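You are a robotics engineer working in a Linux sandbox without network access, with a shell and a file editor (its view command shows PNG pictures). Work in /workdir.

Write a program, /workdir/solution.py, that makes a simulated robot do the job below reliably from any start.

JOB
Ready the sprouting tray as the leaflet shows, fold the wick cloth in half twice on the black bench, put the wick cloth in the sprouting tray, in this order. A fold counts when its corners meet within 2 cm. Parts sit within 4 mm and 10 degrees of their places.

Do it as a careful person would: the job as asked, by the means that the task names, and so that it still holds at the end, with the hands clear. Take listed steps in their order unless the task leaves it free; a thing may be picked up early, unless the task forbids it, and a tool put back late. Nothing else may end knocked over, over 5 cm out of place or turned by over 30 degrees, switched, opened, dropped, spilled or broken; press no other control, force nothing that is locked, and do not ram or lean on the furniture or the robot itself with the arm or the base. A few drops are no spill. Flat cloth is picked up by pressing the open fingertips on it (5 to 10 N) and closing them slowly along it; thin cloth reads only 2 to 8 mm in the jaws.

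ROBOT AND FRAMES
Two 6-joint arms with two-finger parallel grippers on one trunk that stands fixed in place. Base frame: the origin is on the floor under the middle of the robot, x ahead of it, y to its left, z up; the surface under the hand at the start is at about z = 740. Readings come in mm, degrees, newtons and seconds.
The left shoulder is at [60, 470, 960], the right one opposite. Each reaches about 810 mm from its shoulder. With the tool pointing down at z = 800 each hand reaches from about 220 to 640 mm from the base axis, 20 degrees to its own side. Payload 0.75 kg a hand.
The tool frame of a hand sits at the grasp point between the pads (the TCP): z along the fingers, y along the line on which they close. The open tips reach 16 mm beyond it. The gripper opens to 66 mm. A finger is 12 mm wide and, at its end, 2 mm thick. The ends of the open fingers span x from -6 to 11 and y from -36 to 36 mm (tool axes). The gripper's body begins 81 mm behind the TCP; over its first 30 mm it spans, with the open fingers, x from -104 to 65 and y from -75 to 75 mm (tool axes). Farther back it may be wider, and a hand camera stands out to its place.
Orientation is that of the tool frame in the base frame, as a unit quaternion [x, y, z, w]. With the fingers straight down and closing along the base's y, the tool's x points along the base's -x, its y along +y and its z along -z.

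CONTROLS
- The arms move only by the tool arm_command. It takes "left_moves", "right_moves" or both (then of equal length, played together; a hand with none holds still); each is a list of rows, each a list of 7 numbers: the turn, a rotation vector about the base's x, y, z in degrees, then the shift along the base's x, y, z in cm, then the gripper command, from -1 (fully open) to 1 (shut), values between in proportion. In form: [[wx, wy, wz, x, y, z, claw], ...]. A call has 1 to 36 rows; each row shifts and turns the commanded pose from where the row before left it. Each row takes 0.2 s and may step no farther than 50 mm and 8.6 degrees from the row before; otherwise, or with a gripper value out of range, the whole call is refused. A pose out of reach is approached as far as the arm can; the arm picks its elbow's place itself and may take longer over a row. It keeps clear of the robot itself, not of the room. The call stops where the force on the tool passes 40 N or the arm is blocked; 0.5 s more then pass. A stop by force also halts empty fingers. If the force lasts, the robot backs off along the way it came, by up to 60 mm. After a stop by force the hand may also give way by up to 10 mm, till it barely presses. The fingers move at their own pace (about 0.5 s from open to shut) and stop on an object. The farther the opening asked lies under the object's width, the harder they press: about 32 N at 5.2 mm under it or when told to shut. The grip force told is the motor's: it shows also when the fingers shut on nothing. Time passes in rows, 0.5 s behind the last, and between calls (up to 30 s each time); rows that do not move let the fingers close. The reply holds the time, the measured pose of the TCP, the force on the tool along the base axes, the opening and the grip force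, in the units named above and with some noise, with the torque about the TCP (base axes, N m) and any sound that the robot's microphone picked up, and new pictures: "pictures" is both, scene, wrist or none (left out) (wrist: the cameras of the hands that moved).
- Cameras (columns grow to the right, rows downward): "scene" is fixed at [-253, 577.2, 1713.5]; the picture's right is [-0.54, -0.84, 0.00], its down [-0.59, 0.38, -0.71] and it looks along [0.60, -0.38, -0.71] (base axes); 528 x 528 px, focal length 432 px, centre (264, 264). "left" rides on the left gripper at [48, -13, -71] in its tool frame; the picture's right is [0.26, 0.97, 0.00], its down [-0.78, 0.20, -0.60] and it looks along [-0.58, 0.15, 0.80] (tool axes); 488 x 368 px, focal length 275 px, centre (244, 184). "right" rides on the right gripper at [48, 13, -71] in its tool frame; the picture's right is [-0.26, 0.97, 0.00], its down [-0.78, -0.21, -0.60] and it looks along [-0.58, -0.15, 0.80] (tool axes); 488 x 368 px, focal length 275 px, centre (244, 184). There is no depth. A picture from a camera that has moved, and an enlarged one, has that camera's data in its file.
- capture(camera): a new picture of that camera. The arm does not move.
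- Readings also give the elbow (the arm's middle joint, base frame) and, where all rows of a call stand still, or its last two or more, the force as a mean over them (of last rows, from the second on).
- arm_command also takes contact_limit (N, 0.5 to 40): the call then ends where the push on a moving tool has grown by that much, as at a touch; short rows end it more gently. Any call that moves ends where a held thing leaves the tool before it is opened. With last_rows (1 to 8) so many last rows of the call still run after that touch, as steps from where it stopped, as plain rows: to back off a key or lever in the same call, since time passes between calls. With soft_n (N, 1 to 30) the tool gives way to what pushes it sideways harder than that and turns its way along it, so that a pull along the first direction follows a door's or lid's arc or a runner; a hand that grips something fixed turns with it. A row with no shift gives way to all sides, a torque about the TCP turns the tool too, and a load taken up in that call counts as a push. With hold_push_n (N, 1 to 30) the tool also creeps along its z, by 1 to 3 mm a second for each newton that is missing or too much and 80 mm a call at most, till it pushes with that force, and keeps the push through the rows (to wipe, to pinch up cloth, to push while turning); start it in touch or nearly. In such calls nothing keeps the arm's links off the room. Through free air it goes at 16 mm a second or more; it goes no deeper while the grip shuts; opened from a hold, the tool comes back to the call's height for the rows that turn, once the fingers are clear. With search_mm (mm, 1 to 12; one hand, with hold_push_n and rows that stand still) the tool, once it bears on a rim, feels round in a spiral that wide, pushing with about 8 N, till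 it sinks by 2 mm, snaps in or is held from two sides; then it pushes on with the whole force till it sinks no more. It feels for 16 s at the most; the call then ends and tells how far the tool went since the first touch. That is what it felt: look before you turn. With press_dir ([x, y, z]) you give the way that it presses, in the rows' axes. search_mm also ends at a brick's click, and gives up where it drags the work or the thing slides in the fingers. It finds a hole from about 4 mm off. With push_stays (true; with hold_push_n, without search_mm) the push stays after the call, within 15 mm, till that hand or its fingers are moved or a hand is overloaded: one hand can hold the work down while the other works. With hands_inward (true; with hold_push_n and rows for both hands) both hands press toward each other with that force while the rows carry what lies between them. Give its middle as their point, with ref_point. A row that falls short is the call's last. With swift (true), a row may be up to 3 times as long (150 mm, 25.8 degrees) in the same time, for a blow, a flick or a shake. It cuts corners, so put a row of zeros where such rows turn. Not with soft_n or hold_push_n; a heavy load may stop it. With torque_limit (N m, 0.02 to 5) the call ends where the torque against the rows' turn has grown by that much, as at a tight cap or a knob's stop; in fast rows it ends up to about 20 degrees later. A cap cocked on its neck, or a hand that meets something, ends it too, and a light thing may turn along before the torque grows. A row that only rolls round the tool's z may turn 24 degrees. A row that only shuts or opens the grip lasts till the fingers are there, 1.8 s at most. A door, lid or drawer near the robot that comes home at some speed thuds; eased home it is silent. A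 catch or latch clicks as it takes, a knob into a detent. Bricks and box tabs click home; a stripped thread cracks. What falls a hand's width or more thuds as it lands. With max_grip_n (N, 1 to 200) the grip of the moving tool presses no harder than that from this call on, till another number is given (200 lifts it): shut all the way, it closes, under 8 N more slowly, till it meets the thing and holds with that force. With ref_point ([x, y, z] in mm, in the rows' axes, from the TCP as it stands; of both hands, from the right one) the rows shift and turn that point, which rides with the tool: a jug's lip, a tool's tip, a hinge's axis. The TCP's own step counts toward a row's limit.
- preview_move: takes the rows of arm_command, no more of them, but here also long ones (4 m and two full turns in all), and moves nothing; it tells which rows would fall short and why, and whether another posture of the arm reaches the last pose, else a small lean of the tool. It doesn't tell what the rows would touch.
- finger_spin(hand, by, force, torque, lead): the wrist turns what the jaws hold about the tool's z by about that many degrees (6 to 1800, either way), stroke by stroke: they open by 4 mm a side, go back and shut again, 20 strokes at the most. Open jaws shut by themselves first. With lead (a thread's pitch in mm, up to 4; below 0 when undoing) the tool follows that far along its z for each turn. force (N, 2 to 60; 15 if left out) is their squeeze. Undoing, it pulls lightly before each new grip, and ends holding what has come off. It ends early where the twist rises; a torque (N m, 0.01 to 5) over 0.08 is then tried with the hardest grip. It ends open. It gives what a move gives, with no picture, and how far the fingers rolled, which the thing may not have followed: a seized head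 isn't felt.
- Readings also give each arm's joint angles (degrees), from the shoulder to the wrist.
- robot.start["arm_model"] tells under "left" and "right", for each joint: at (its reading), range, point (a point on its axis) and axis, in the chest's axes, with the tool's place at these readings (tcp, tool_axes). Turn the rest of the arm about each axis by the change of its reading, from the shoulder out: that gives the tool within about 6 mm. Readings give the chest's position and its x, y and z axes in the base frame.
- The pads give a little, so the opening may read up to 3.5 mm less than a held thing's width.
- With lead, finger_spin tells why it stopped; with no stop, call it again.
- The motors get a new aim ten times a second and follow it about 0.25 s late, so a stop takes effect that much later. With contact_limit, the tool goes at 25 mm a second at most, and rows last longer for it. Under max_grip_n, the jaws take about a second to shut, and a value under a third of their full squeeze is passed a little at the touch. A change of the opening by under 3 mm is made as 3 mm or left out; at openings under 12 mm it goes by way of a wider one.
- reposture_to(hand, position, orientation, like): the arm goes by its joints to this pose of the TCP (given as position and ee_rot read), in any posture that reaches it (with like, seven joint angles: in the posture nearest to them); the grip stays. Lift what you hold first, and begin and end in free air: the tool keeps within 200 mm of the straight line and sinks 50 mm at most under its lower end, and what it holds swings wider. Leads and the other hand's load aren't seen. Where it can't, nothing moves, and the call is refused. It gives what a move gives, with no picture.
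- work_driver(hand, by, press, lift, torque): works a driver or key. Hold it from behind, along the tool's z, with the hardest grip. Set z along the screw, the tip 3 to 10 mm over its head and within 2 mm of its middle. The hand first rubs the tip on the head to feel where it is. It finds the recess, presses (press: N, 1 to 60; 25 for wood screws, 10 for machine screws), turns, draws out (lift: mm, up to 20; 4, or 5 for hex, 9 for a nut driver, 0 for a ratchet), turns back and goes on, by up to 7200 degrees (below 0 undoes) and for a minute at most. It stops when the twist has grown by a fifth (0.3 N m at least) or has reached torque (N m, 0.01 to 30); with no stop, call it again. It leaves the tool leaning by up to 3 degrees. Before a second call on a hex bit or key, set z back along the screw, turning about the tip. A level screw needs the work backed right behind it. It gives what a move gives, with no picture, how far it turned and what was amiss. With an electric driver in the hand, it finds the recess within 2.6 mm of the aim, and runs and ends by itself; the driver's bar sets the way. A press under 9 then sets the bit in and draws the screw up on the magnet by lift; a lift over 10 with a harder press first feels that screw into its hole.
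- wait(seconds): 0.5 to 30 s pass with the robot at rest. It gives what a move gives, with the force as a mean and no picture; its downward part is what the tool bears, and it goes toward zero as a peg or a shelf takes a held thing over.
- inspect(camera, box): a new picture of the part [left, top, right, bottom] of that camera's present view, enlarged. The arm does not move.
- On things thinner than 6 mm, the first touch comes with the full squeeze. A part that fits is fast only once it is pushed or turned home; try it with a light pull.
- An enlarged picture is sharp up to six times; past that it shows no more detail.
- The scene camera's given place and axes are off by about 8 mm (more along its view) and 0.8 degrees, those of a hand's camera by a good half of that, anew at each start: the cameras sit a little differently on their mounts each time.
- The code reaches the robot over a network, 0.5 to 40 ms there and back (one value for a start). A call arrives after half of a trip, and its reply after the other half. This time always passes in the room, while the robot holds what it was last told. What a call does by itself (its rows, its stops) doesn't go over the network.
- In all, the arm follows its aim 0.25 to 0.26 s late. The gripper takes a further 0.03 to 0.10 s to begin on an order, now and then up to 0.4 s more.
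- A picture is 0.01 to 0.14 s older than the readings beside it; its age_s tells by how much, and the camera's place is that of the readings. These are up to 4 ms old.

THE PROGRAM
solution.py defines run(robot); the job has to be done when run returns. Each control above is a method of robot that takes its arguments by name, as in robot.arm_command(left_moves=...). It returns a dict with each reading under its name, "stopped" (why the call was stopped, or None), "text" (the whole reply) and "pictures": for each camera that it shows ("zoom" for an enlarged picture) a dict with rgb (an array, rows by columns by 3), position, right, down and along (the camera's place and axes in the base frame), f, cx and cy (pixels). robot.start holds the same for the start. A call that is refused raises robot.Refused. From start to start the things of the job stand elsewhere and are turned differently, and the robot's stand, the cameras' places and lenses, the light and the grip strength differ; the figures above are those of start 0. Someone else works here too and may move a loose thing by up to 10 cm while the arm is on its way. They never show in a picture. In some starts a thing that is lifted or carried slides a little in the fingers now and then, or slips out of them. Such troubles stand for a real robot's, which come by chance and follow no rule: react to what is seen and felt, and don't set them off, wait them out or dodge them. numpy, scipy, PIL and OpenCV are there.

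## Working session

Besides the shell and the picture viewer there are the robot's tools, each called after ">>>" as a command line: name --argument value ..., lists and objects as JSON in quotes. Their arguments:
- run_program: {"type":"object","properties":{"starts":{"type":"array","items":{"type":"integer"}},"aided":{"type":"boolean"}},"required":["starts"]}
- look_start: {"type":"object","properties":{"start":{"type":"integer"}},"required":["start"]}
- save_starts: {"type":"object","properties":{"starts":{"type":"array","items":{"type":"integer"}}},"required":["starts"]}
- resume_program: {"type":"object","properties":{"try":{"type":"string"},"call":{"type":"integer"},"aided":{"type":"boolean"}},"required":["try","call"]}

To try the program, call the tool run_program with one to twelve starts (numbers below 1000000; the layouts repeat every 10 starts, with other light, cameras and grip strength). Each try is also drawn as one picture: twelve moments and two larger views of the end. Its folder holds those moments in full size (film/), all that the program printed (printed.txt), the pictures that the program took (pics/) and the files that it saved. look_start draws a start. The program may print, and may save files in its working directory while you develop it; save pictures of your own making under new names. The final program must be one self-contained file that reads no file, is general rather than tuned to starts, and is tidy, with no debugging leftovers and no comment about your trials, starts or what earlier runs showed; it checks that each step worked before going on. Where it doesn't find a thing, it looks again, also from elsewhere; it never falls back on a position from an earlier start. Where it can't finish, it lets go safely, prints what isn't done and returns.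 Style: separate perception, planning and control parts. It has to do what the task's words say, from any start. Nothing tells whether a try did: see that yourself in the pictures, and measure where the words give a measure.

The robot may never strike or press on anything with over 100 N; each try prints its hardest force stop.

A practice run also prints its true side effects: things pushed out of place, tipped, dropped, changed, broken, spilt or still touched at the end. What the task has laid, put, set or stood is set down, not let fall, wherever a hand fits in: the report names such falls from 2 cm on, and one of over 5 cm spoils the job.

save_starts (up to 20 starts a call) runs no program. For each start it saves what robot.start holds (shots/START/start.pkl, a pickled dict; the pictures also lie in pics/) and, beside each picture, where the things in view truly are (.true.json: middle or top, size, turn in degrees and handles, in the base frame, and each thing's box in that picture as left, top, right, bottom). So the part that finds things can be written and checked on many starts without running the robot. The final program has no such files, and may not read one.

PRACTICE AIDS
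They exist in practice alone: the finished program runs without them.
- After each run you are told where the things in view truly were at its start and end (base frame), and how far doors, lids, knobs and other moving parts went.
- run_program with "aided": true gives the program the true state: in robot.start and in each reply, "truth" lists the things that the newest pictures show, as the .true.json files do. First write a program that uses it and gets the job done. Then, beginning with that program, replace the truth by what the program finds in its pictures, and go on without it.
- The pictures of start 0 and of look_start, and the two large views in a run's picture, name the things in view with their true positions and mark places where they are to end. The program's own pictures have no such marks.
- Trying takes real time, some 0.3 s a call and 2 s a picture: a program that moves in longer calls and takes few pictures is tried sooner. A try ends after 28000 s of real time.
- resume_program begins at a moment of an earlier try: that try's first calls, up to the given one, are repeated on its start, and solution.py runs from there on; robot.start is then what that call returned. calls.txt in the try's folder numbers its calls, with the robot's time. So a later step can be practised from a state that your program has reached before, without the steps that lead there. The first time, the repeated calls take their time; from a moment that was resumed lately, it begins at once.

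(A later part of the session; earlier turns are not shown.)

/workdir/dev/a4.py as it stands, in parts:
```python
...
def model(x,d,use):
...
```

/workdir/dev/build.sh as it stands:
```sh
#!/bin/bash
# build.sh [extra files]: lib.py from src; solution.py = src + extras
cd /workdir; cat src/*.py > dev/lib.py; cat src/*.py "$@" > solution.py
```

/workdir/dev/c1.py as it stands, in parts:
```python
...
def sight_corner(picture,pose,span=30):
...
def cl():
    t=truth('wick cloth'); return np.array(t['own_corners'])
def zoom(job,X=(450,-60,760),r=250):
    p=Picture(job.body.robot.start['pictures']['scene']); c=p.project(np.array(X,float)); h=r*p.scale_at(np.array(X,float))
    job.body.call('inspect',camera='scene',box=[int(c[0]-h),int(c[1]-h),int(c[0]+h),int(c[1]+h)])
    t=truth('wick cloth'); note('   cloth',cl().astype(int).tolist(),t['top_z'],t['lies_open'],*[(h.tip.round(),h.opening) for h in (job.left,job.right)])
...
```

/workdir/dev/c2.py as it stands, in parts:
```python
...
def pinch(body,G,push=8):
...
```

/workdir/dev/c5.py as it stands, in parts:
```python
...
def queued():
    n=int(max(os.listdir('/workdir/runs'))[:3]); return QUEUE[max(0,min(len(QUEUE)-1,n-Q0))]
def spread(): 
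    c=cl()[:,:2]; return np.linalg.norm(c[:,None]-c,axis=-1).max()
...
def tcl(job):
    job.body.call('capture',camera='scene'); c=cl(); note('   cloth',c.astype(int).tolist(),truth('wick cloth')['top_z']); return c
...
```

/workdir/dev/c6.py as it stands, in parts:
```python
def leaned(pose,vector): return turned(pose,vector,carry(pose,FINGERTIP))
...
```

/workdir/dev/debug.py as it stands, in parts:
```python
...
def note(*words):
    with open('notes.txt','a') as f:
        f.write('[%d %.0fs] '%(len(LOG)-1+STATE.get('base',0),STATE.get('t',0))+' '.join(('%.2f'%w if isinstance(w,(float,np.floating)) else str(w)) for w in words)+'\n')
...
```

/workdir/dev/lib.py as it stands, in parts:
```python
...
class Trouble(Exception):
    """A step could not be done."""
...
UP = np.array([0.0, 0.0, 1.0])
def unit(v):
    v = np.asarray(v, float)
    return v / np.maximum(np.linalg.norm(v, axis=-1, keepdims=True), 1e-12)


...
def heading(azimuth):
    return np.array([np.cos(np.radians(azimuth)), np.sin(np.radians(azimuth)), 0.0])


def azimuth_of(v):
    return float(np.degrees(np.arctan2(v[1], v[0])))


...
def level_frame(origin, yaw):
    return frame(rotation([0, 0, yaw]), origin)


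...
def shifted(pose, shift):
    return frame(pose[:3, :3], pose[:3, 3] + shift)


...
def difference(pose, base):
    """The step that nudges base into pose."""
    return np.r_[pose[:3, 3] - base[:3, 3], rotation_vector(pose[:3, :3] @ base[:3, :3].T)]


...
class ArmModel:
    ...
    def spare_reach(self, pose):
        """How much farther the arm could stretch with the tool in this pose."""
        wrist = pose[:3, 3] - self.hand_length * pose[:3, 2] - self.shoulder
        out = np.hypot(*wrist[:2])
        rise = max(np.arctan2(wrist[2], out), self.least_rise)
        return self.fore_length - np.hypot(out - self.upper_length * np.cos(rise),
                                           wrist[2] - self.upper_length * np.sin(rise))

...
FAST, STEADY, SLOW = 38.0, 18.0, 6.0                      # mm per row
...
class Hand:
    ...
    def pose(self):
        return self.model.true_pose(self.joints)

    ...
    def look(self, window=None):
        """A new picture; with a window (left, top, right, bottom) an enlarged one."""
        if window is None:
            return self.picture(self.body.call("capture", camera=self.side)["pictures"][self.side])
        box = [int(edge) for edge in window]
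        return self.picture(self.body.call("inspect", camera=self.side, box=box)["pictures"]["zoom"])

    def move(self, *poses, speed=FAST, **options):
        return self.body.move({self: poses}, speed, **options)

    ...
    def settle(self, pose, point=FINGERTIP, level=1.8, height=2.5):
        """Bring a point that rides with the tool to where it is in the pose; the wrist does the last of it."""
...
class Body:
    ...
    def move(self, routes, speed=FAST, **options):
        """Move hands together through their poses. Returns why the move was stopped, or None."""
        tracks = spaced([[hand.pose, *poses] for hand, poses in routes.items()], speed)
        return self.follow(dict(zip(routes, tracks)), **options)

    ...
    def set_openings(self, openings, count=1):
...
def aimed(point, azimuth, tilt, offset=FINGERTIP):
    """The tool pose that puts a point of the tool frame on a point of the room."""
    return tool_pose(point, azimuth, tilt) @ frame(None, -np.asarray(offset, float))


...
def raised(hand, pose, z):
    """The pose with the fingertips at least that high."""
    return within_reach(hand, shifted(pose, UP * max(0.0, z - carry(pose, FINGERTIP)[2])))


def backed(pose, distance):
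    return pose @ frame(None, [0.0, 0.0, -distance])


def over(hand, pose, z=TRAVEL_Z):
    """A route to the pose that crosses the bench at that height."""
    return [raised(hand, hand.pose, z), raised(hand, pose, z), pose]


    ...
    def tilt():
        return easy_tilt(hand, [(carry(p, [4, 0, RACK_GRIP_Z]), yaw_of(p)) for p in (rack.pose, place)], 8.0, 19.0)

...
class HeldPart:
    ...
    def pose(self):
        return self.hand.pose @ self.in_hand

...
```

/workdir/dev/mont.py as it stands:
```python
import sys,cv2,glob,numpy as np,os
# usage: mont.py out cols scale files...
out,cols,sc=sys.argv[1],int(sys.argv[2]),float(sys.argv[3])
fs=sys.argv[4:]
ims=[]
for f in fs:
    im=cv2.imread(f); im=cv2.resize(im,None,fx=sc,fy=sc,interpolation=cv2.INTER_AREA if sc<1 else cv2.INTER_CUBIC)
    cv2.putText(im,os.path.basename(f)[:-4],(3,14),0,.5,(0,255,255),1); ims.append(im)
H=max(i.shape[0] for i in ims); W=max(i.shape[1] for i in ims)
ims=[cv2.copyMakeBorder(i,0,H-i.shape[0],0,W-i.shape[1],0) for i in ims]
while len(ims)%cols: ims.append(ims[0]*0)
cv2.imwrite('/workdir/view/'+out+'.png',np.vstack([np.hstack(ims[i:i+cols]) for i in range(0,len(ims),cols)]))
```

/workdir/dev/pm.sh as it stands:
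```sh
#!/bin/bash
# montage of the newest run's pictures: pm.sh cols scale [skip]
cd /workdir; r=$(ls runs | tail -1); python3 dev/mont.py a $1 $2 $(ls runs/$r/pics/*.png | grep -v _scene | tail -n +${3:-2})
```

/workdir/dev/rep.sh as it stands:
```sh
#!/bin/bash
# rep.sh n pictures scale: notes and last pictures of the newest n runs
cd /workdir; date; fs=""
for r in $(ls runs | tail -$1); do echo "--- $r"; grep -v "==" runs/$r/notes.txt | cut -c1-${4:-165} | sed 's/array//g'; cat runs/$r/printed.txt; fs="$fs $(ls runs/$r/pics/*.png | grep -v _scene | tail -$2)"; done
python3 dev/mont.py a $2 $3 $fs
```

```bash
cd /workdir; cat >> dev/c6.py <<'E'
def eased(h,pose,toward,spare=15):
    axis=np.cross(UP,unit(toward))
    for a in range(0,60):
        p=leaned(pose,axis*a)
        if h.model.spare_reach(p)>spare: break
    return p
def fold1x(job):
    b=job.body; L,R=job.left,job.right; zoom(job); c=cl(); w=46
    near={L:c[0],R:c[1]}; far={L:c[3],R:c[2]}; sg={L:1,R:-1}; az={L:-90,R:90}; tilt={L:4,R:0}
    for h in near: h.aperture=w
    def grip(h):
        return aimed(np.r_[(near[h]+far[h])[:2]/2,742.5]+[0,-(14 if h is L else -5),0],az[h],tilt[h])
    b.move({h:over(h,shifted(grip(h),[0,sg[h]*75,170])) for h in near})
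    for h in near:
        p=h.look()
        for d,y in((near,-45),(far,-135)):
            s=sight_corner(p,level_frame([*d[h][:2],742],y*sg[h]),12); d[h]=s.pose[:3,3]
    b.move({h:[shifted(grip(h),UP*30)] for h in near})
    pinch(b,{h:grip(h) for h in near})
    if min(h.opening for h in near)<.8: raise Trouble('missed')
    A={h:h.tip for h in near}; half=np.linalg.norm(A[L]-A[R])/2; m=(A[L]+A[R])/2; X=XN+half
    def at(h,x,y,z,yaw):
        p=aimed([x,y,742+z]+sg[h]*half*heading(90+yaw),az[h]+yaw,tilt[h])
        return eased(h,p,[-.25,-1,0] if h is R else [0,1,0])
    for ts in ([(m[0],m[1],60,0),(440,-40,160,10),(415,-20,160,50),(X,0,160,90),(X,Y0,155,90)],[(X,Y0-25,127,90),(X,Y0-80,75,90),(X,Y0-140,18,90),(X,Y0-168,8,90)]):
        b.move({h:[at(h,*t) for t in ts] for h in near},speed=STEADY); zoom(job)
    b.set_openings({h:22 for h in near},1)
    b.move({h:[shifted(h.pose,[0,0,70])] for h in near},speed=SLOW*2)
    for h in near: h.look()
    b.move({L:[raised(L,L.pose,850),aimed([300,100,880],0,0)],R:[raised(R,R.pose,850),aimed([420,-250,880],90,0)]})
    b.move({L:[aimed([300,300,900],0,0)],R:[aimed([300,-300,900],0,0)]}); zoom(job,(400,-40,760),200)
E
cat > dev/cfg.py <<'E'
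RESUME=('014_start3','return'); PLAN=['fold1x']; XN=266; Y0=48
E
dev/build.sh dev/debug.py dev/c1.py dev/c2.py dev/c5.py dev/c6.py dev/cfg.py
```

```text
(no output)
```

>>> resume_program --try "014_start3" --call 169 --aided true

```text
start 3: the program ran to its end; ended at 275 s after 22 calls; force stops 0; side effects: none; picture: runs/048_start3/film.png
truly, at the start (base frame, mm): sprouting tray middle [488.0, -394.0, 753.0], turned -87.0 degrees; drip feeder middle [664.0, 218.0, 789.0], turned -105.0 degrees; dial thermometer middle [479.0, 269.0, 769.0], turned -105.0 degrees; name stake middle [571.0, 244.0, 774.0], turned -105.0 degrees; moisture meter middle [525.0, 256.0, 769.0], turned -105.0 degrees; drip feeder middle [618.0, 231.0, 789.0], turned -105.0 degrees; wick cloth middle [486.0, -56.0, 740.0], its own corners [[325.0, 97.0, 741.0], [333.0, -206.0, 741.0], [637.0, -203.0, 741.0], [629.0, 99.0, 741.0]], 100% lying open; black bench top [615.0, -95.0, 740.0], turned -90.0 degrees; sprouting tray top [466.0, -395.0, 744.0], turned -87.0 degrees
truly, at the end (base frame, mm): sprouting tray middle [486.0, -394.0, 753.0], turned -87.0 degrees; drip feeder middle [591.0, -296.0, 789.0], turned -86.0 degrees; dial thermometer middle [593.0, -342.0, 769.0], turned -86.0 degrees; name stake middle [596.0, -388.0, 774.0], turned -87.0 degrees; moisture meter middle [598.0, -434.0, 769.0], turned -88.0 degrees; drip feeder middle [601.0, -479.0, 789.0], turned -87.0 degrees; wick cloth middle [404.0, -62.0, 742.0], its own corners [[251.0, 15.0, 740.0], [552.0, 3.0, 741.0], [557.0, 3.0, 742.0], [256.0, 19.0, 741.0]], 52% lying open; black bench top [615.0, -95.0, 740.0], turned -90.0 degrees; sprouting tray top [465.0, -395.0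, 744.0], turned -87.0 degrees; socket block middle [570.0, 246.0, 753.0], turned -105.0 degrees
```

```bash
cd /workdir; dev/rep.sh 1 5 0.75 200
```

```text
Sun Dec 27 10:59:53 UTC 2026
--- 048_start3
[170 0s]    cloth [[322, 93, 741], [333, -206, 741], [637, -202, 741], [626, 100, 741]] 743.00 1.00 (([537., 255., 865.]), 65.6) (([ 387., -398.,  999.]), 38.8)
[179 249s] closed left [-1.9  1.8 -1.2  0.5  0.3 -0.1] 1.60 [-4.5  2.9 11.7]
[179 249s] closed right [-3.1  1.6 -1.5 -0.  -0.4  0.3] 1.60 [-2.4 -2.2 11.9]
[182 259s]    cloth [[252, 52, 762], [555, 42, 754], [561, 56, 764], [259, 61, 768]] 911.00 0.09 (([274.,  47., 900.]), 1.6) (([554.,  51., 890.]), 1.6)
[184 263s]    cloth [[248, 11, 739], [551, 4, 741], [556, 4, 742], [254, 15, 740]] 765.00 0.51 (([ 265., -116.,  744.]), 1.6) (([ 544., -123.,  752.]), 1.6)
[191 275s]    cloth [[251, 15, 740], [552, 3, 741], [557, 3, 742], [256, 19, 741]] 755.00 0.52 (([300., 296., 905.]), 21.6) (([ 299., -299.,  905.]), 21.6)
```

View /workdir/view/a.png

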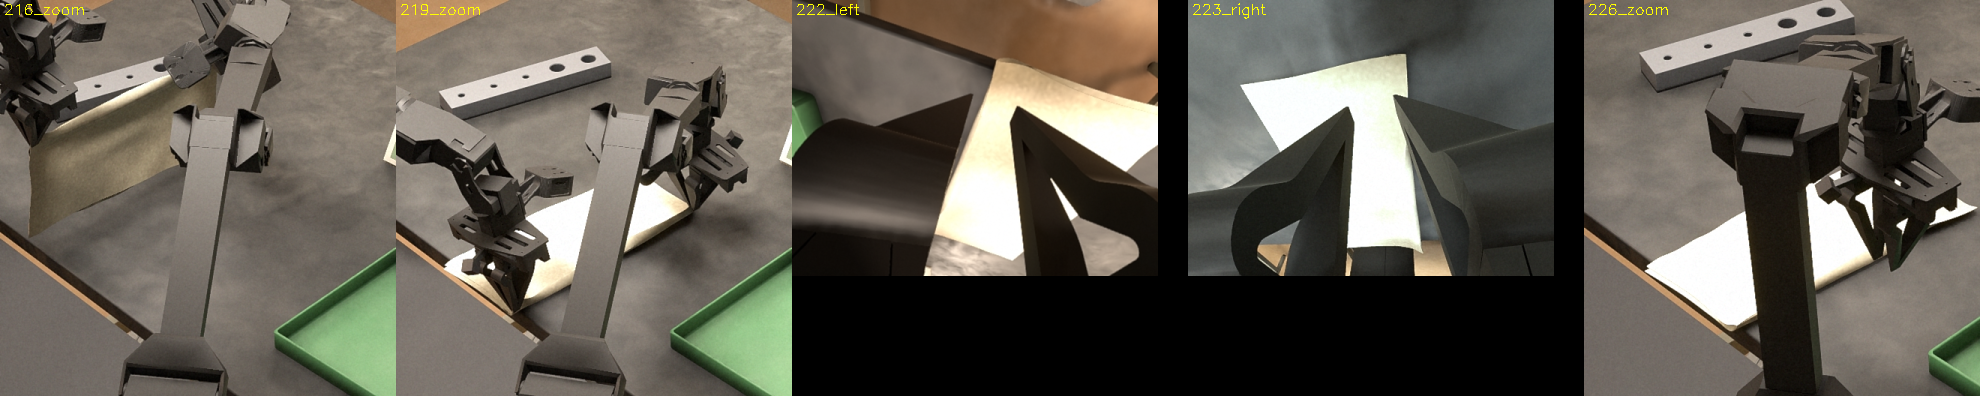

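```bash
cd /workdir; cat >> dev/c6.py <<'E'
def fold2x(job):
    q=queued(); note(q); b=job.body; L,R=job.left,job.right; c=tcl(job); sg={L:1,R:-1}; S=q['S']
    n=(c[0]+c[3])/2; f=(c[1]+c[2])/2; u=unit(f-n); side=np.cross(UP,u); yaw=azimuth_of(u)
    C={L:n*[1,1,0]+UP*741,R:(n-side*150+u*6)*[1,1,0]+UP*744}
    def pose(h,p,spin,lean): return leaned(aimed(p,sg[h]*spin,0),[-sg[h]*lean,0,0])
    for h in C: h.aperture=50
    b.move({h:over(h,backed(pose(h,C[h]+[0,0,0],0,40),60),850) for h in C})
    off={}
    for h in C:
        p=h.look(); s=sight_corner(p,level_frame(C[h],yaw-45*sg[h]),14); note('corner',s.pose[:3,3],C[h],s.matched); off[h]=s.pose[:3,3]-C[h]
    T={h:np.array([262+off[h][0],C[h][1]+off[h][1]-sg[h]*S,C[h][2]+1]) for h in C}
    G={h:pose(h,T[h],0,40) for h in C}
    b.move({h:[backed(G[h],25)] for h in C},speed=STEADY)
    b.move({h:[G[h]] for h in C},speed=SLOW)
    for h in C: h.settle(G[h],level=2.5); note('at',difference(h.pose,G[h]),h.force); h.look()
    b.set_openings({h:0 for h in C},4)
    for h in C: note('closed',h.opening); h.look()
    A={h:h.tip for h in C}; span=np.linalg.norm(f-n)-2*(262-n[0])
    def at(h,k):
        a=np.radians(k); p=A[h]+u*span/2*(1-np.cos(a)); p[2]+=q['H']*np.sin(a)+6*k/180
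        return eased(h,pose(h,p,k*160/180,40+25*np.sin(a)),[-1,0,0],5)
    for ks in ([15,30],[45,60,75,90],[105,120,135,150],[165,172]):
        b.move({h:[at(h,k) for k in ks] for h in C},speed=STEADY); zoom(job,(400,-40,780),220)
        if min(h.opening for h in C)<.5: raise Trouble('lost')
        if ks[-1]>140:
            for h in C: h.look()
    c=cl(); d=((c[1]+c[2])-(c[0]+c[3]))/2*[1,1,0]; note('miss',d)
    b.move({h:[at(h,180)] for h in C},speed=SLOW); zoom(job,(400,-40,780),220)
    b.set_openings({h:14 for h in C},2)
    b.move({h:[shifted(h.pose,[0,sg[h]*30,8]),shifted(h.pose,[0,sg[h]*45,50])] for h in C},speed=SLOW*1.5)
    for h in C: h.look()
    b.move({h:[aimed([400,sg[h]*200,900],sg[h]*70,0)] for h in C})
    b.move({h:[aimed([300,sg[h]*450,950],0,0)] for h in C}); zoom(job,(450,-40,760),200); note('SPREAD',spread())
E
cat > dev/cfg.py <<'E'
RESUME=('048_start3','fold1x'); PLAN=['fold2x']; Q0=49
QUEUE=[dict(S=18,H=120)]
E
dev/build.sh dev/debug.py dev/c1.py dev/c2.py dev/c5.py dev/c6.py dev/cfg.py
```

```text
(no output)
```

>>> resume_program --try "048_start3" --call 191 --aided true

```text
start 3: the program ran to its end; ended at 327 s after 44 calls; force stops 13, the hardest at 68 N; side effects: none; picture: runs/049_start3/film.png
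truly, at the start (base frame, mm): sprouting tray middle [488.0, -394.0, 753.0], turned -87.0 degrees; drip feeder middle [664.0, 218.0, 789.0], turned -105.0 degrees; dial thermometer middle [479.0, 269.0, 769.0], turned -105.0 degrees; name stake middle [571.0, 244.0, 774.0], turned -105.0 degrees; moisture meter middle [525.0, 256.0, 769.0], turned -105.0 degrees; drip feeder middle [618.0, 231.0, 789.0], turned -105.0 degrees; wick cloth middle [486.0, -56.0, 740.0], its own corners [[325.0, 97.0, 741.0], [333.0, -206.0, 741.0], [637.0, -203.0, 741.0], [629.0, 99.0, 741.0]], 100% lying open; black bench top [615.0, -95.0, 740.0], turned -90.0 degrees; sprouting tray top [466.0, -395.0, 744.0], turned -87.0 degrees
truly, at the end (base frame, mm): sprouting tray middle [486.0, -394.0, 753.0], turned -87.0 degrees; drip feeder middle [591.0, -296.0, 789.0], turned -85.0 degrees; dial thermometer middle [593.0, -342.0, 769.0], turned -86.0 degrees; name stake middle [596.0, -388.0, 774.0], turned -87.0 degrees; moisture meter middle [598.0, -434.0, 769.0], turned -88.0 degrees; drip feeder middle [601.0, -479.0, 789.0], turned -87.0 degrees; wick cloth middle [486.0, -68.0, 745.0], its own corners [[562.0, 13.0, 741.0], [544.0, 5.0, 741.0], [549.0, 6.0, 742.0], [571.0, -7.0, 741.0]], 28% lying open; sprouting tray top [465.0, -395.0, 744.0], turned -87.0 degrees; socket block middle [570.0, 246.0, 753.0], turned -105.0 degrees
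```

```bash
cd /workdir; dev/rep.sh 1 5 0.3 200; dev/pm.sh 6 0.62 2
```

```text
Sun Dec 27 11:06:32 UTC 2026
--- 049_start3
[191 0s] {'S': 18, 'H': 120}
[192 0s]    cloth [[251, 15, 740], [552, 3, 741], [557, 3, 742], [256, 19, 741]] 755.00
[194 278s] corner [254.3  20.6 741. ] [253.5  17.  741. ] 34
[195 278s] corner [ 253.2 -117.2  744. ] [ 252.5 -133.1  744. ] 38
[197 282s]    stop: stopped in row 6 (left hand): the force on the tool passed its limit at 43 N (the readings are from after the 
[198 283s]    stop: stopped in row 3 (left hand): the force on the tool passed its limit at 58 N (the readings are from after the 
[199 284s]    stop: stopped in row 3 (left hand): the force on the tool passed its limit at 56 N (the readings are from after the 
[200 285s]    stop: stopped in row 2 (left hand): the force on the tool passed its limit at 50 N (the readings are from after the 
[201 286s]    stop: stopped in row 2 (left hand): the force on the tool passed its limit at 49 N (the readings are from after the 
[202 287s]    stop: stopped in row 2 (left hand): the force on the tool passed its limit at 54 N (the readings are from after the 
[203 288s]    stop: stopped in row 2 (left hand): the force on the tool passed its limit at 46 N (the readings are from after the 
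[203 288s] at [ 5.5  4.1 15.9 -1.4  0.   0.8] [-1.2  1.7  1. ]
[205 290s]    stop: stopped in row 2 (right hand): the force on the tool passed its limit at 68 N (the readings are from after the
[206 291s]    stop: stopped in row 2 (right hand): the force on the tool passed its limit at 60 N (the readings are from after the
[207 292s]    stop: stopped in row 2 (right hand): the force on the tool passed its limit at 56 N (the readings are from after the
[208 293s]    stop: stopped in row 2 (right hand): the force on the tool passed its limit at 48 N (the readings are from after the
[209 294s]    stop: stopped in row 2 (right hand): the force on the tool passed its limit at 46 N (the readings are from after the
[210 295s]    stop: stopped in row 2 (right hand): the force on the tool passed its limit at 51 N (the readings are from after the
[210 295s] at [  3.4 -12.   12.7   0.5   0.3  -1.5] [-0.7 -0.2  2.2]
[212 297s] closed 1.20
[213 297s] closed 1.60
[216 300s]    cloth [[245, 9, 746], [548, 3, 741], [552, 4, 742], [279, 2, 820]] 823.00 0.50 (([287.,   6., 817.]), 0.8) (([ 285., -111.,  818.]), 1.6)
[218 305s]    cloth [[356, -125, 777], [544, 5, 741], [549, 5, 742], [406, -6, 883]] 886.00 0.33 (([411.,  -1., 878.]), 0.8) (([ 406., -117.,  876.]), 1.6)
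[220 310s]    cloth [[453, -62, 763], [544, 5, 741], [549, 5, 742], [532, -11, 824]] 827.00 0.25 (([533.,  -6., 820.]), 0.8) (([ 532., -125.,  820.]), 1.6)
[224 312s]    cloth [[538, 11, 782], [544, 5, 741], [549, 5, 742], [550, -10, 783]] 787.00 0.26 (([550.,  -5., 780.]), 0.8) (([ 548., -125.,  781.]), 1.6)
[226 312s] miss [ 2.5  4.5 -0. ]
[228 315s]    cloth [[530, 8, 774], [544, 5, 741], [548, 5, 742], [551, -9, 764]] 778.00 0.27 (([551.,  -5., 761.]), 0.8) (([ 551., -125.,  764.]), 1.6)
[235 327s]    cloth [[562, 13, 741], [544, 5, 741], [549, 6, 742], [571, -7, 741]] 777.00 0.28 (([299., 450., 958.]), 13.6) (([ 300., -449.,  957.]), 13.6)
[235 327s] SPREAD 29.55
```

View /workdir/view/a.png

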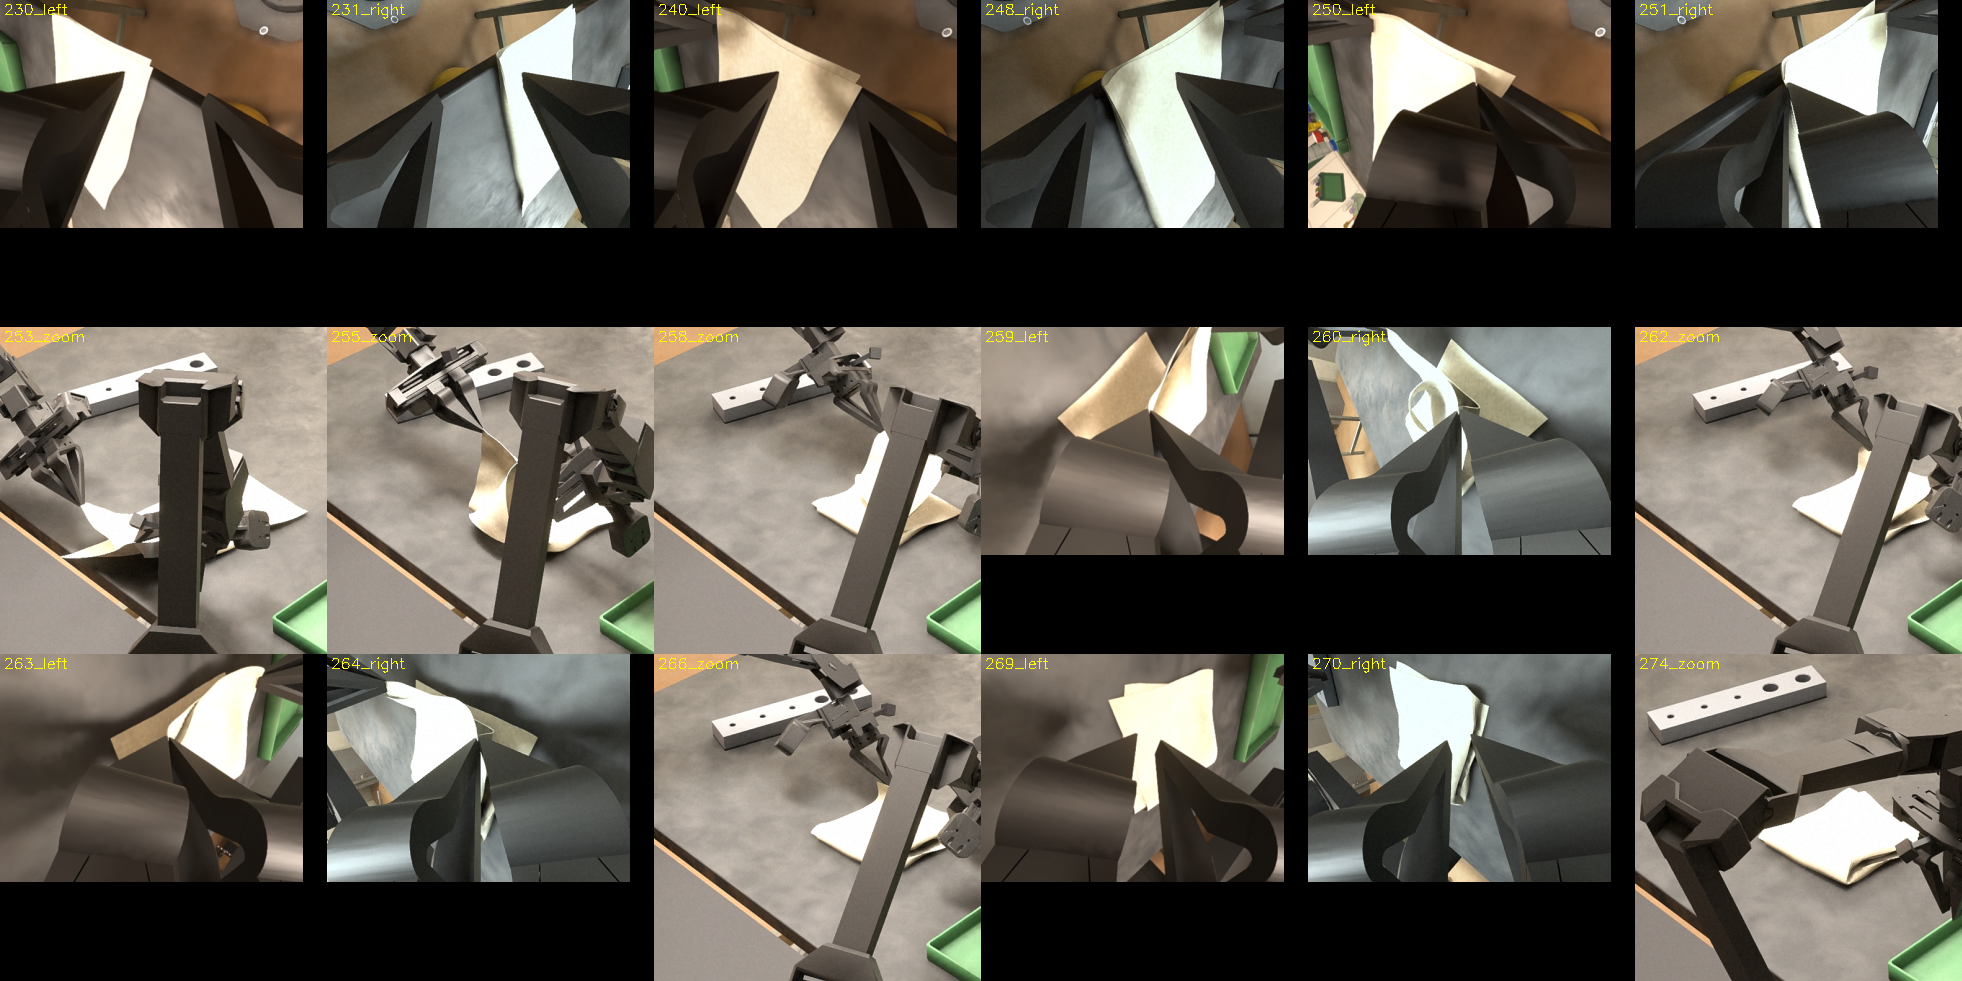

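```bash
cd /workdir; wc -l src/*.py dev/c*.py dev/debug.py; cat src/00_geometry.py src/50_control.py
```

```text
  107 src/00_geometry.py
  125 src/10_model.py
  328 src/20_vision.py
  192 src/30_things.py
  182 src/50_control.py
   62 src/60_plan.py
  233 src/70_parts.py
   40 src/90_run.py
   27 dev/c1.py
   69 dev/c2.py
   89 dev/c3.py
   24 dev/c4.py
   60 dev/c5.py
   90 dev/c6.py
   11 dev/cam.py
    2 dev/cfg.py
   12 dev/cmd.py
   12 dev/cmd2.py
   63 dev/debug.py
 1728 total
"""Ready the sprouting tray, fold the wick cloth twice and lay it in the tray.

Lengths are in mm, angles in degrees, poses are 4x4 matrices in the base frame.
The file has five parts: geometry, the robot's model, perception, control, and
the planning and steps of the job.
"""
from dataclasses import dataclass, field

import cv2
import numpy as np
from scipy.ndimage import gaussian_filter1d
from scipy.optimize import least_squares
from scipy.spatial.transform import Rotation


class Trouble(Exception):
    """A step could not be done."""


# ============================================================================
# Geometry
# ============================================================================

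BENCH_Z = 740.0
UP = np.array([0.0, 0.0, 1.0])


def unit(v):
    v = np.asarray(v, float)
    return v / np.maximum(np.linalg.norm(v, axis=-1, keepdims=True), 1e-12)


def wrap(angle):
    return (angle + 180.0) % 360.0 - 180.0


def heading(azimuth):
    return np.array([np.cos(np.radians(azimuth)), np.sin(np.radians(azimuth)), 0.0])


def azimuth_of(v):
    return float(np.degrees(np.arctan2(v[1], v[0])))


def angle_between(a, b):
    return float(np.degrees(np.arccos(np.clip(unit(a) @ unit(b), -1.0, 1.0))))


def rotation(vector):
    """Rotation matrix of a rotation vector given in degrees."""
    return cv2.Rodrigues(np.radians(np.asarray(vector, float)))[0]


def rotation_vector(matrix):
    return Rotation.from_matrix(matrix).as_rotvec(degrees=True)


def frame(axes=None, origin=(0.0, 0.0, 0.0)):
    pose = np.eye(4)
    if axes is not None:
        pose[:3, :3] = axes
    pose[:3, 3] = origin
    return pose


def level_frame(origin, yaw):
    return frame(rotation([0, 0, yaw]), origin)


def inverse(pose):
    return frame(pose[:3, :3].T, -pose[:3, :3].T @ pose[:3, 3])


def carry(pose, points):
    """Points given in a frame, expressed in that frame's parent."""
    return np.asarray(points, float) @ pose[:3, :3].T + pose[:3, 3]


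def shifted(pose, shift):
    return frame(pose[:3, :3], pose[:3, 3] + shift)


def nudged(pose, step):
    """The pose shifted by step[:3] and turned about its origin by step[3:]."""
    return frame(rotation(step[3:]) @ pose[:3, :3], pose[:3, 3] + step[:3])


def turned(pose, vector, pivot):
    turn = rotation(vector)
    return frame(turn, pivot - turn @ pivot) @ pose


def difference(pose, base):
    """The step that nudges base into pose."""
    return np.r_[pose[:3, 3] - base[:3, 3], rotation_vector(pose[:3, :3] @ base[:3, :3].T)]


def yaw_of(pose):
    return azimuth_of(pose[:3, 0])


def tool_pose(point, azimuth, tilt):
    """Fingers down, leaning by tilt toward the azimuth, and closing across it."""
    axes = rotation([0, 0, azimuth]) @ rotation([0, -tilt, 0]) @ np.diag([-1.0, 1.0, -1.0])
    return frame(axes, point)


# ============================================================================
# Control: moving the hands
# ============================================================================

PLAY = np.array([0.27, 0.72, 0.38, 0.15, 0.18, 0.1])     # a joint's lag behind its command, by friction
STIFFNESS = np.array([0.75, 4.0, 3.5, 0.18, 0.65, 0.18])  # N m per degree
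FAST, STEADY, SLOW = 38.0, 18.0, 6.0                      # mm per row
SHUT = 0.0


def spaced(routes, speed):
    """Poses, one for each row, along routes that are travelled together with a gentle start and stop."""
    def length(a, b):
        step = difference(b, a)
        return max(np.linalg.norm(step[:3]), 5.5 * np.linalg.norm(step[3:]), 1e-3)

    legs = np.max([[length(a, b) for a, b in zip(route, route[1:])] for route in routes], 0)
    marks = np.r_[0.0, np.cumsum(legs)]
    count = int(np.ceil(marks[-1] / speed)) + (marks[-1] > 0.6 * speed) + (marks[-1] > 3 * speed)
    pace = np.minimum(np.minimum(np.arange(count) + 0.7, count - 0.5 - np.arange(count)) / 2.0, 1.0)
    rows = [[] for _ in routes]
    for done in np.cumsum(pace) / pace.sum() * marks[-1]:
        leg = min(np.searchsorted(marks, done) - 1, len(legs) - 1)
        for route, poses in zip(routes, rows):
            poses.append(nudged(route[leg], difference(route[leg + 1], route[leg]) * (done - marks[leg]) / legs[leg]))
    return rows


class Hand:
    """One arm with its gripper and camera. All its poses are true ones, not readings."""

    def __init__(self, body, side):
        self.body, self.side = body, side
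        self.model = ArmModel(body.robot.start, side)
        self.slack = np.zeros(6)      # where in the friction's play each joint's command lies
        self.sag = np.zeros(6)        # what is added to the commands to bear the load
        self.strain = np.zeros(6)     # how far the commands lie beyond something that the hand presses on
        self.load = 0.0
        self.aperture = FULL_OPENING
        self.read(body.robot.start)

    def read(self, reply):
        rough = np.array(reply[self.side + "_joint angles"], float)[ArmModel.JOINTS]
        self.joints = self.model.refined(rough, stated_tool(reply, self.side))
        self.opening = float(reply[self.side + "_width"])
        self.force = np.array(reply[self.side + "_ft_force"], float)

    @property
    def pose(self):
        return self.model.true_pose(self.joints)

    @property
    def tip(self):
        return carry(self.pose, FINGERTIP)

    def commands(self, poses):
        """Joint commands, from the present one on, that overcome friction and load along the poses."""
        joints, slack = self.joints, self.slack
        commands = [joints + slack + self.sag + self.strain]
        for pose in poses:
            previous, joints = joints, self.model.reading_for(pose, joints)
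            slack = np.clip(slack + 8.0 * (joints - previous), -PLAY, PLAY)
            lever = np.degrees(self.model.forward(joints, True)[1][2]) / 1000.0
            self.sag = self.load * lever / STIFFNESS
            commands.append(joints + slack + self.sag)
        self.slack = slack
        return commands

    def picture(self, data):
        picture = Picture(data, self.pose @ self.model.mount)
        picture.tool, picture.joints = self.pose, self.joints
        picture.hide_fingers(self.opening)
        return picture

    def look(self, window=None):
        """A new picture; with a window (left, top, right, bottom) an enlarged one."""
        if window is None:
            return self.picture(self.body.call("capture", camera=self.side)["pictures"][self.side])
        box = [int(edge) for edge in window]
        return self.picture(self.body.call("inspect", camera=self.side, box=box)["pictures"]["zoom"])

    def move(self, *poses, speed=FAST, **options):
        return self.body.move({self: poses}, speed, **options)

    def shift(self, vector, speed=STEADY, **options):
        return self.move(shifted(self.pose, vector), speed=speed, **options)

    def set_opening(self, opening, rows=1):
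        self.body.set_openings({self: opening}, rows)

    def settle(self, pose, point=FINGERTIP, level=1.8, height=2.5):
        """Bring a point that rides with the tool to where it is in the pose; the wrist does the last of it."""
        goal = carry(pose, point)
        for attempt in range(6):
            now = self.pose
            miss = goal - carry(now, point)
            askew = np.linalg.norm(difference(pose, now)[3:])
            lenience = 1.0 + 0.15 * attempt
            if abs(miss[2]) > height * lenience or np.linalg.norm(miss[:2]) > 4.0 or askew > 2.0 * lenience:
                self.move(pose, speed=STEADY)
            elif np.linalg.norm(miss[:2]) > level * lenience:
                wrist = now[:3, 3] - self.model.hand_length * now[:3, 2]
                lever = carry(now, point) - wrist
                step = np.r_[miss[:2], -(miss[:2] @ lever[:2]) / lever[2]]
                self.move(turned(now, np.degrees(np.cross(lever, step)) / (lever @ lever), wrist), speed=STEADY)
            else:
                return True
        return False


class Body:
    """Both hands, and the calls to the robot."""

    def __init__(self, robot):
        self.robot = robot
        self.hands = {side: Hand(self, side) for side in ("left", "right")}

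    def call(self, control, **arguments):
        reply = getattr(self.robot, control)(**arguments)
        for hand in self.hands.values():
            if hand.side + "_position" in reply:
                hand.read(reply)
        return reply

    def move(self, routes, speed=FAST, **options):
        """Move hands together through their poses. Returns why the move was stopped, or None."""
        tracks = spaced([[hand.pose, *poses] for hand, poses in routes.items()], speed)
        return self.follow(dict(zip(routes, tracks)), **options)

    def follow(self, tracks, pressing=False, opening=None, **options):
        """Move hands together through poses that lie a row apart, in free air or pressing on something.

        If an opening is given, the fingers go to it on the way.
        """
        before = {hand: (hand.joints, hand.slack) for hand in tracks}
        steps, goals = {}, {}
        for hand, poses in tracks.items():
            commands = hand.commands(poses)
            goals[hand] = commands[-1] - hand.slack - hand.sag
            aims = [hand.model.forward(joints) for joints in commands]
            steps[hand] = np.array([difference(b, a) for a, b in zip(aims, aims[1:])])
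        pieces = np.max([np.maximum(np.linalg.norm(s[:, :3], axis=1) / 49.0, np.linalg.norm(s[:, 3:], axis=1) / 8.4)
                         for s in steps.values()], 0).astype(int) + 1
        rows = {}
        for hand, some in steps.items():
            widths = np.linspace(hand.aperture, hand.aperture if opening is None else opening, pieces.sum() + 1)
            rows[hand] = list(map(self.row, np.repeat(some / pieces[:, None], pieces, 0), widths[1:]))
            hand.aperture = widths[-1]
        stopped = self.send(rows, **options)
        for hand, (joints, slack) in before.items():
            moved = hand.joints - joints
            short = np.zeros(6) if stopped else goals[hand] - hand.joints
            hand.strain = short * pressing
            stuck = (np.abs(moved) < 0.08) & (not pressing)
            hand.slack = np.where(stuck, np.clip(hand.slack + short, -0.85 * PLAY, 0.85 * PLAY), hand.slack)
        return stopped

    def set_openings(self, openings, count=1):
        rows = {hand: [self.row(np.zeros(6), width) for width in np.linspace(hand.aperture, opening, count + 1)[1:]]
                for hand, opening in openings.items()}
        for hand, opening in openings.items():
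            hand.aperture = opening
        self.send(rows)
        if any(opening == SHUT and hand.opening > 60 for hand, opening in openings.items()):
            self.call("wait", seconds=0.5)

    def send(self, rows, **options):
        for first in range(0, len(next(iter(rows.values()))), 36):
            moves = {hand.side + "_moves": some[first:first + 36] for hand, some in rows.items()}
            stopped = self.call("arm_command", **moves, **options)["stopped"]
            if stopped:
                for hand in rows:
                    hand.slack, hand.sag, hand.strain = np.zeros((3, 6))
                return stopped
        return None

    @staticmethod
    def row(step, opening):
        claw = np.clip(1.0 - 2.0 * opening / FULL_OPENING, -1.0, 1.0)
        return [float(value) for value in (*step[3:], *(step[:3] / 10.0), claw)]
```

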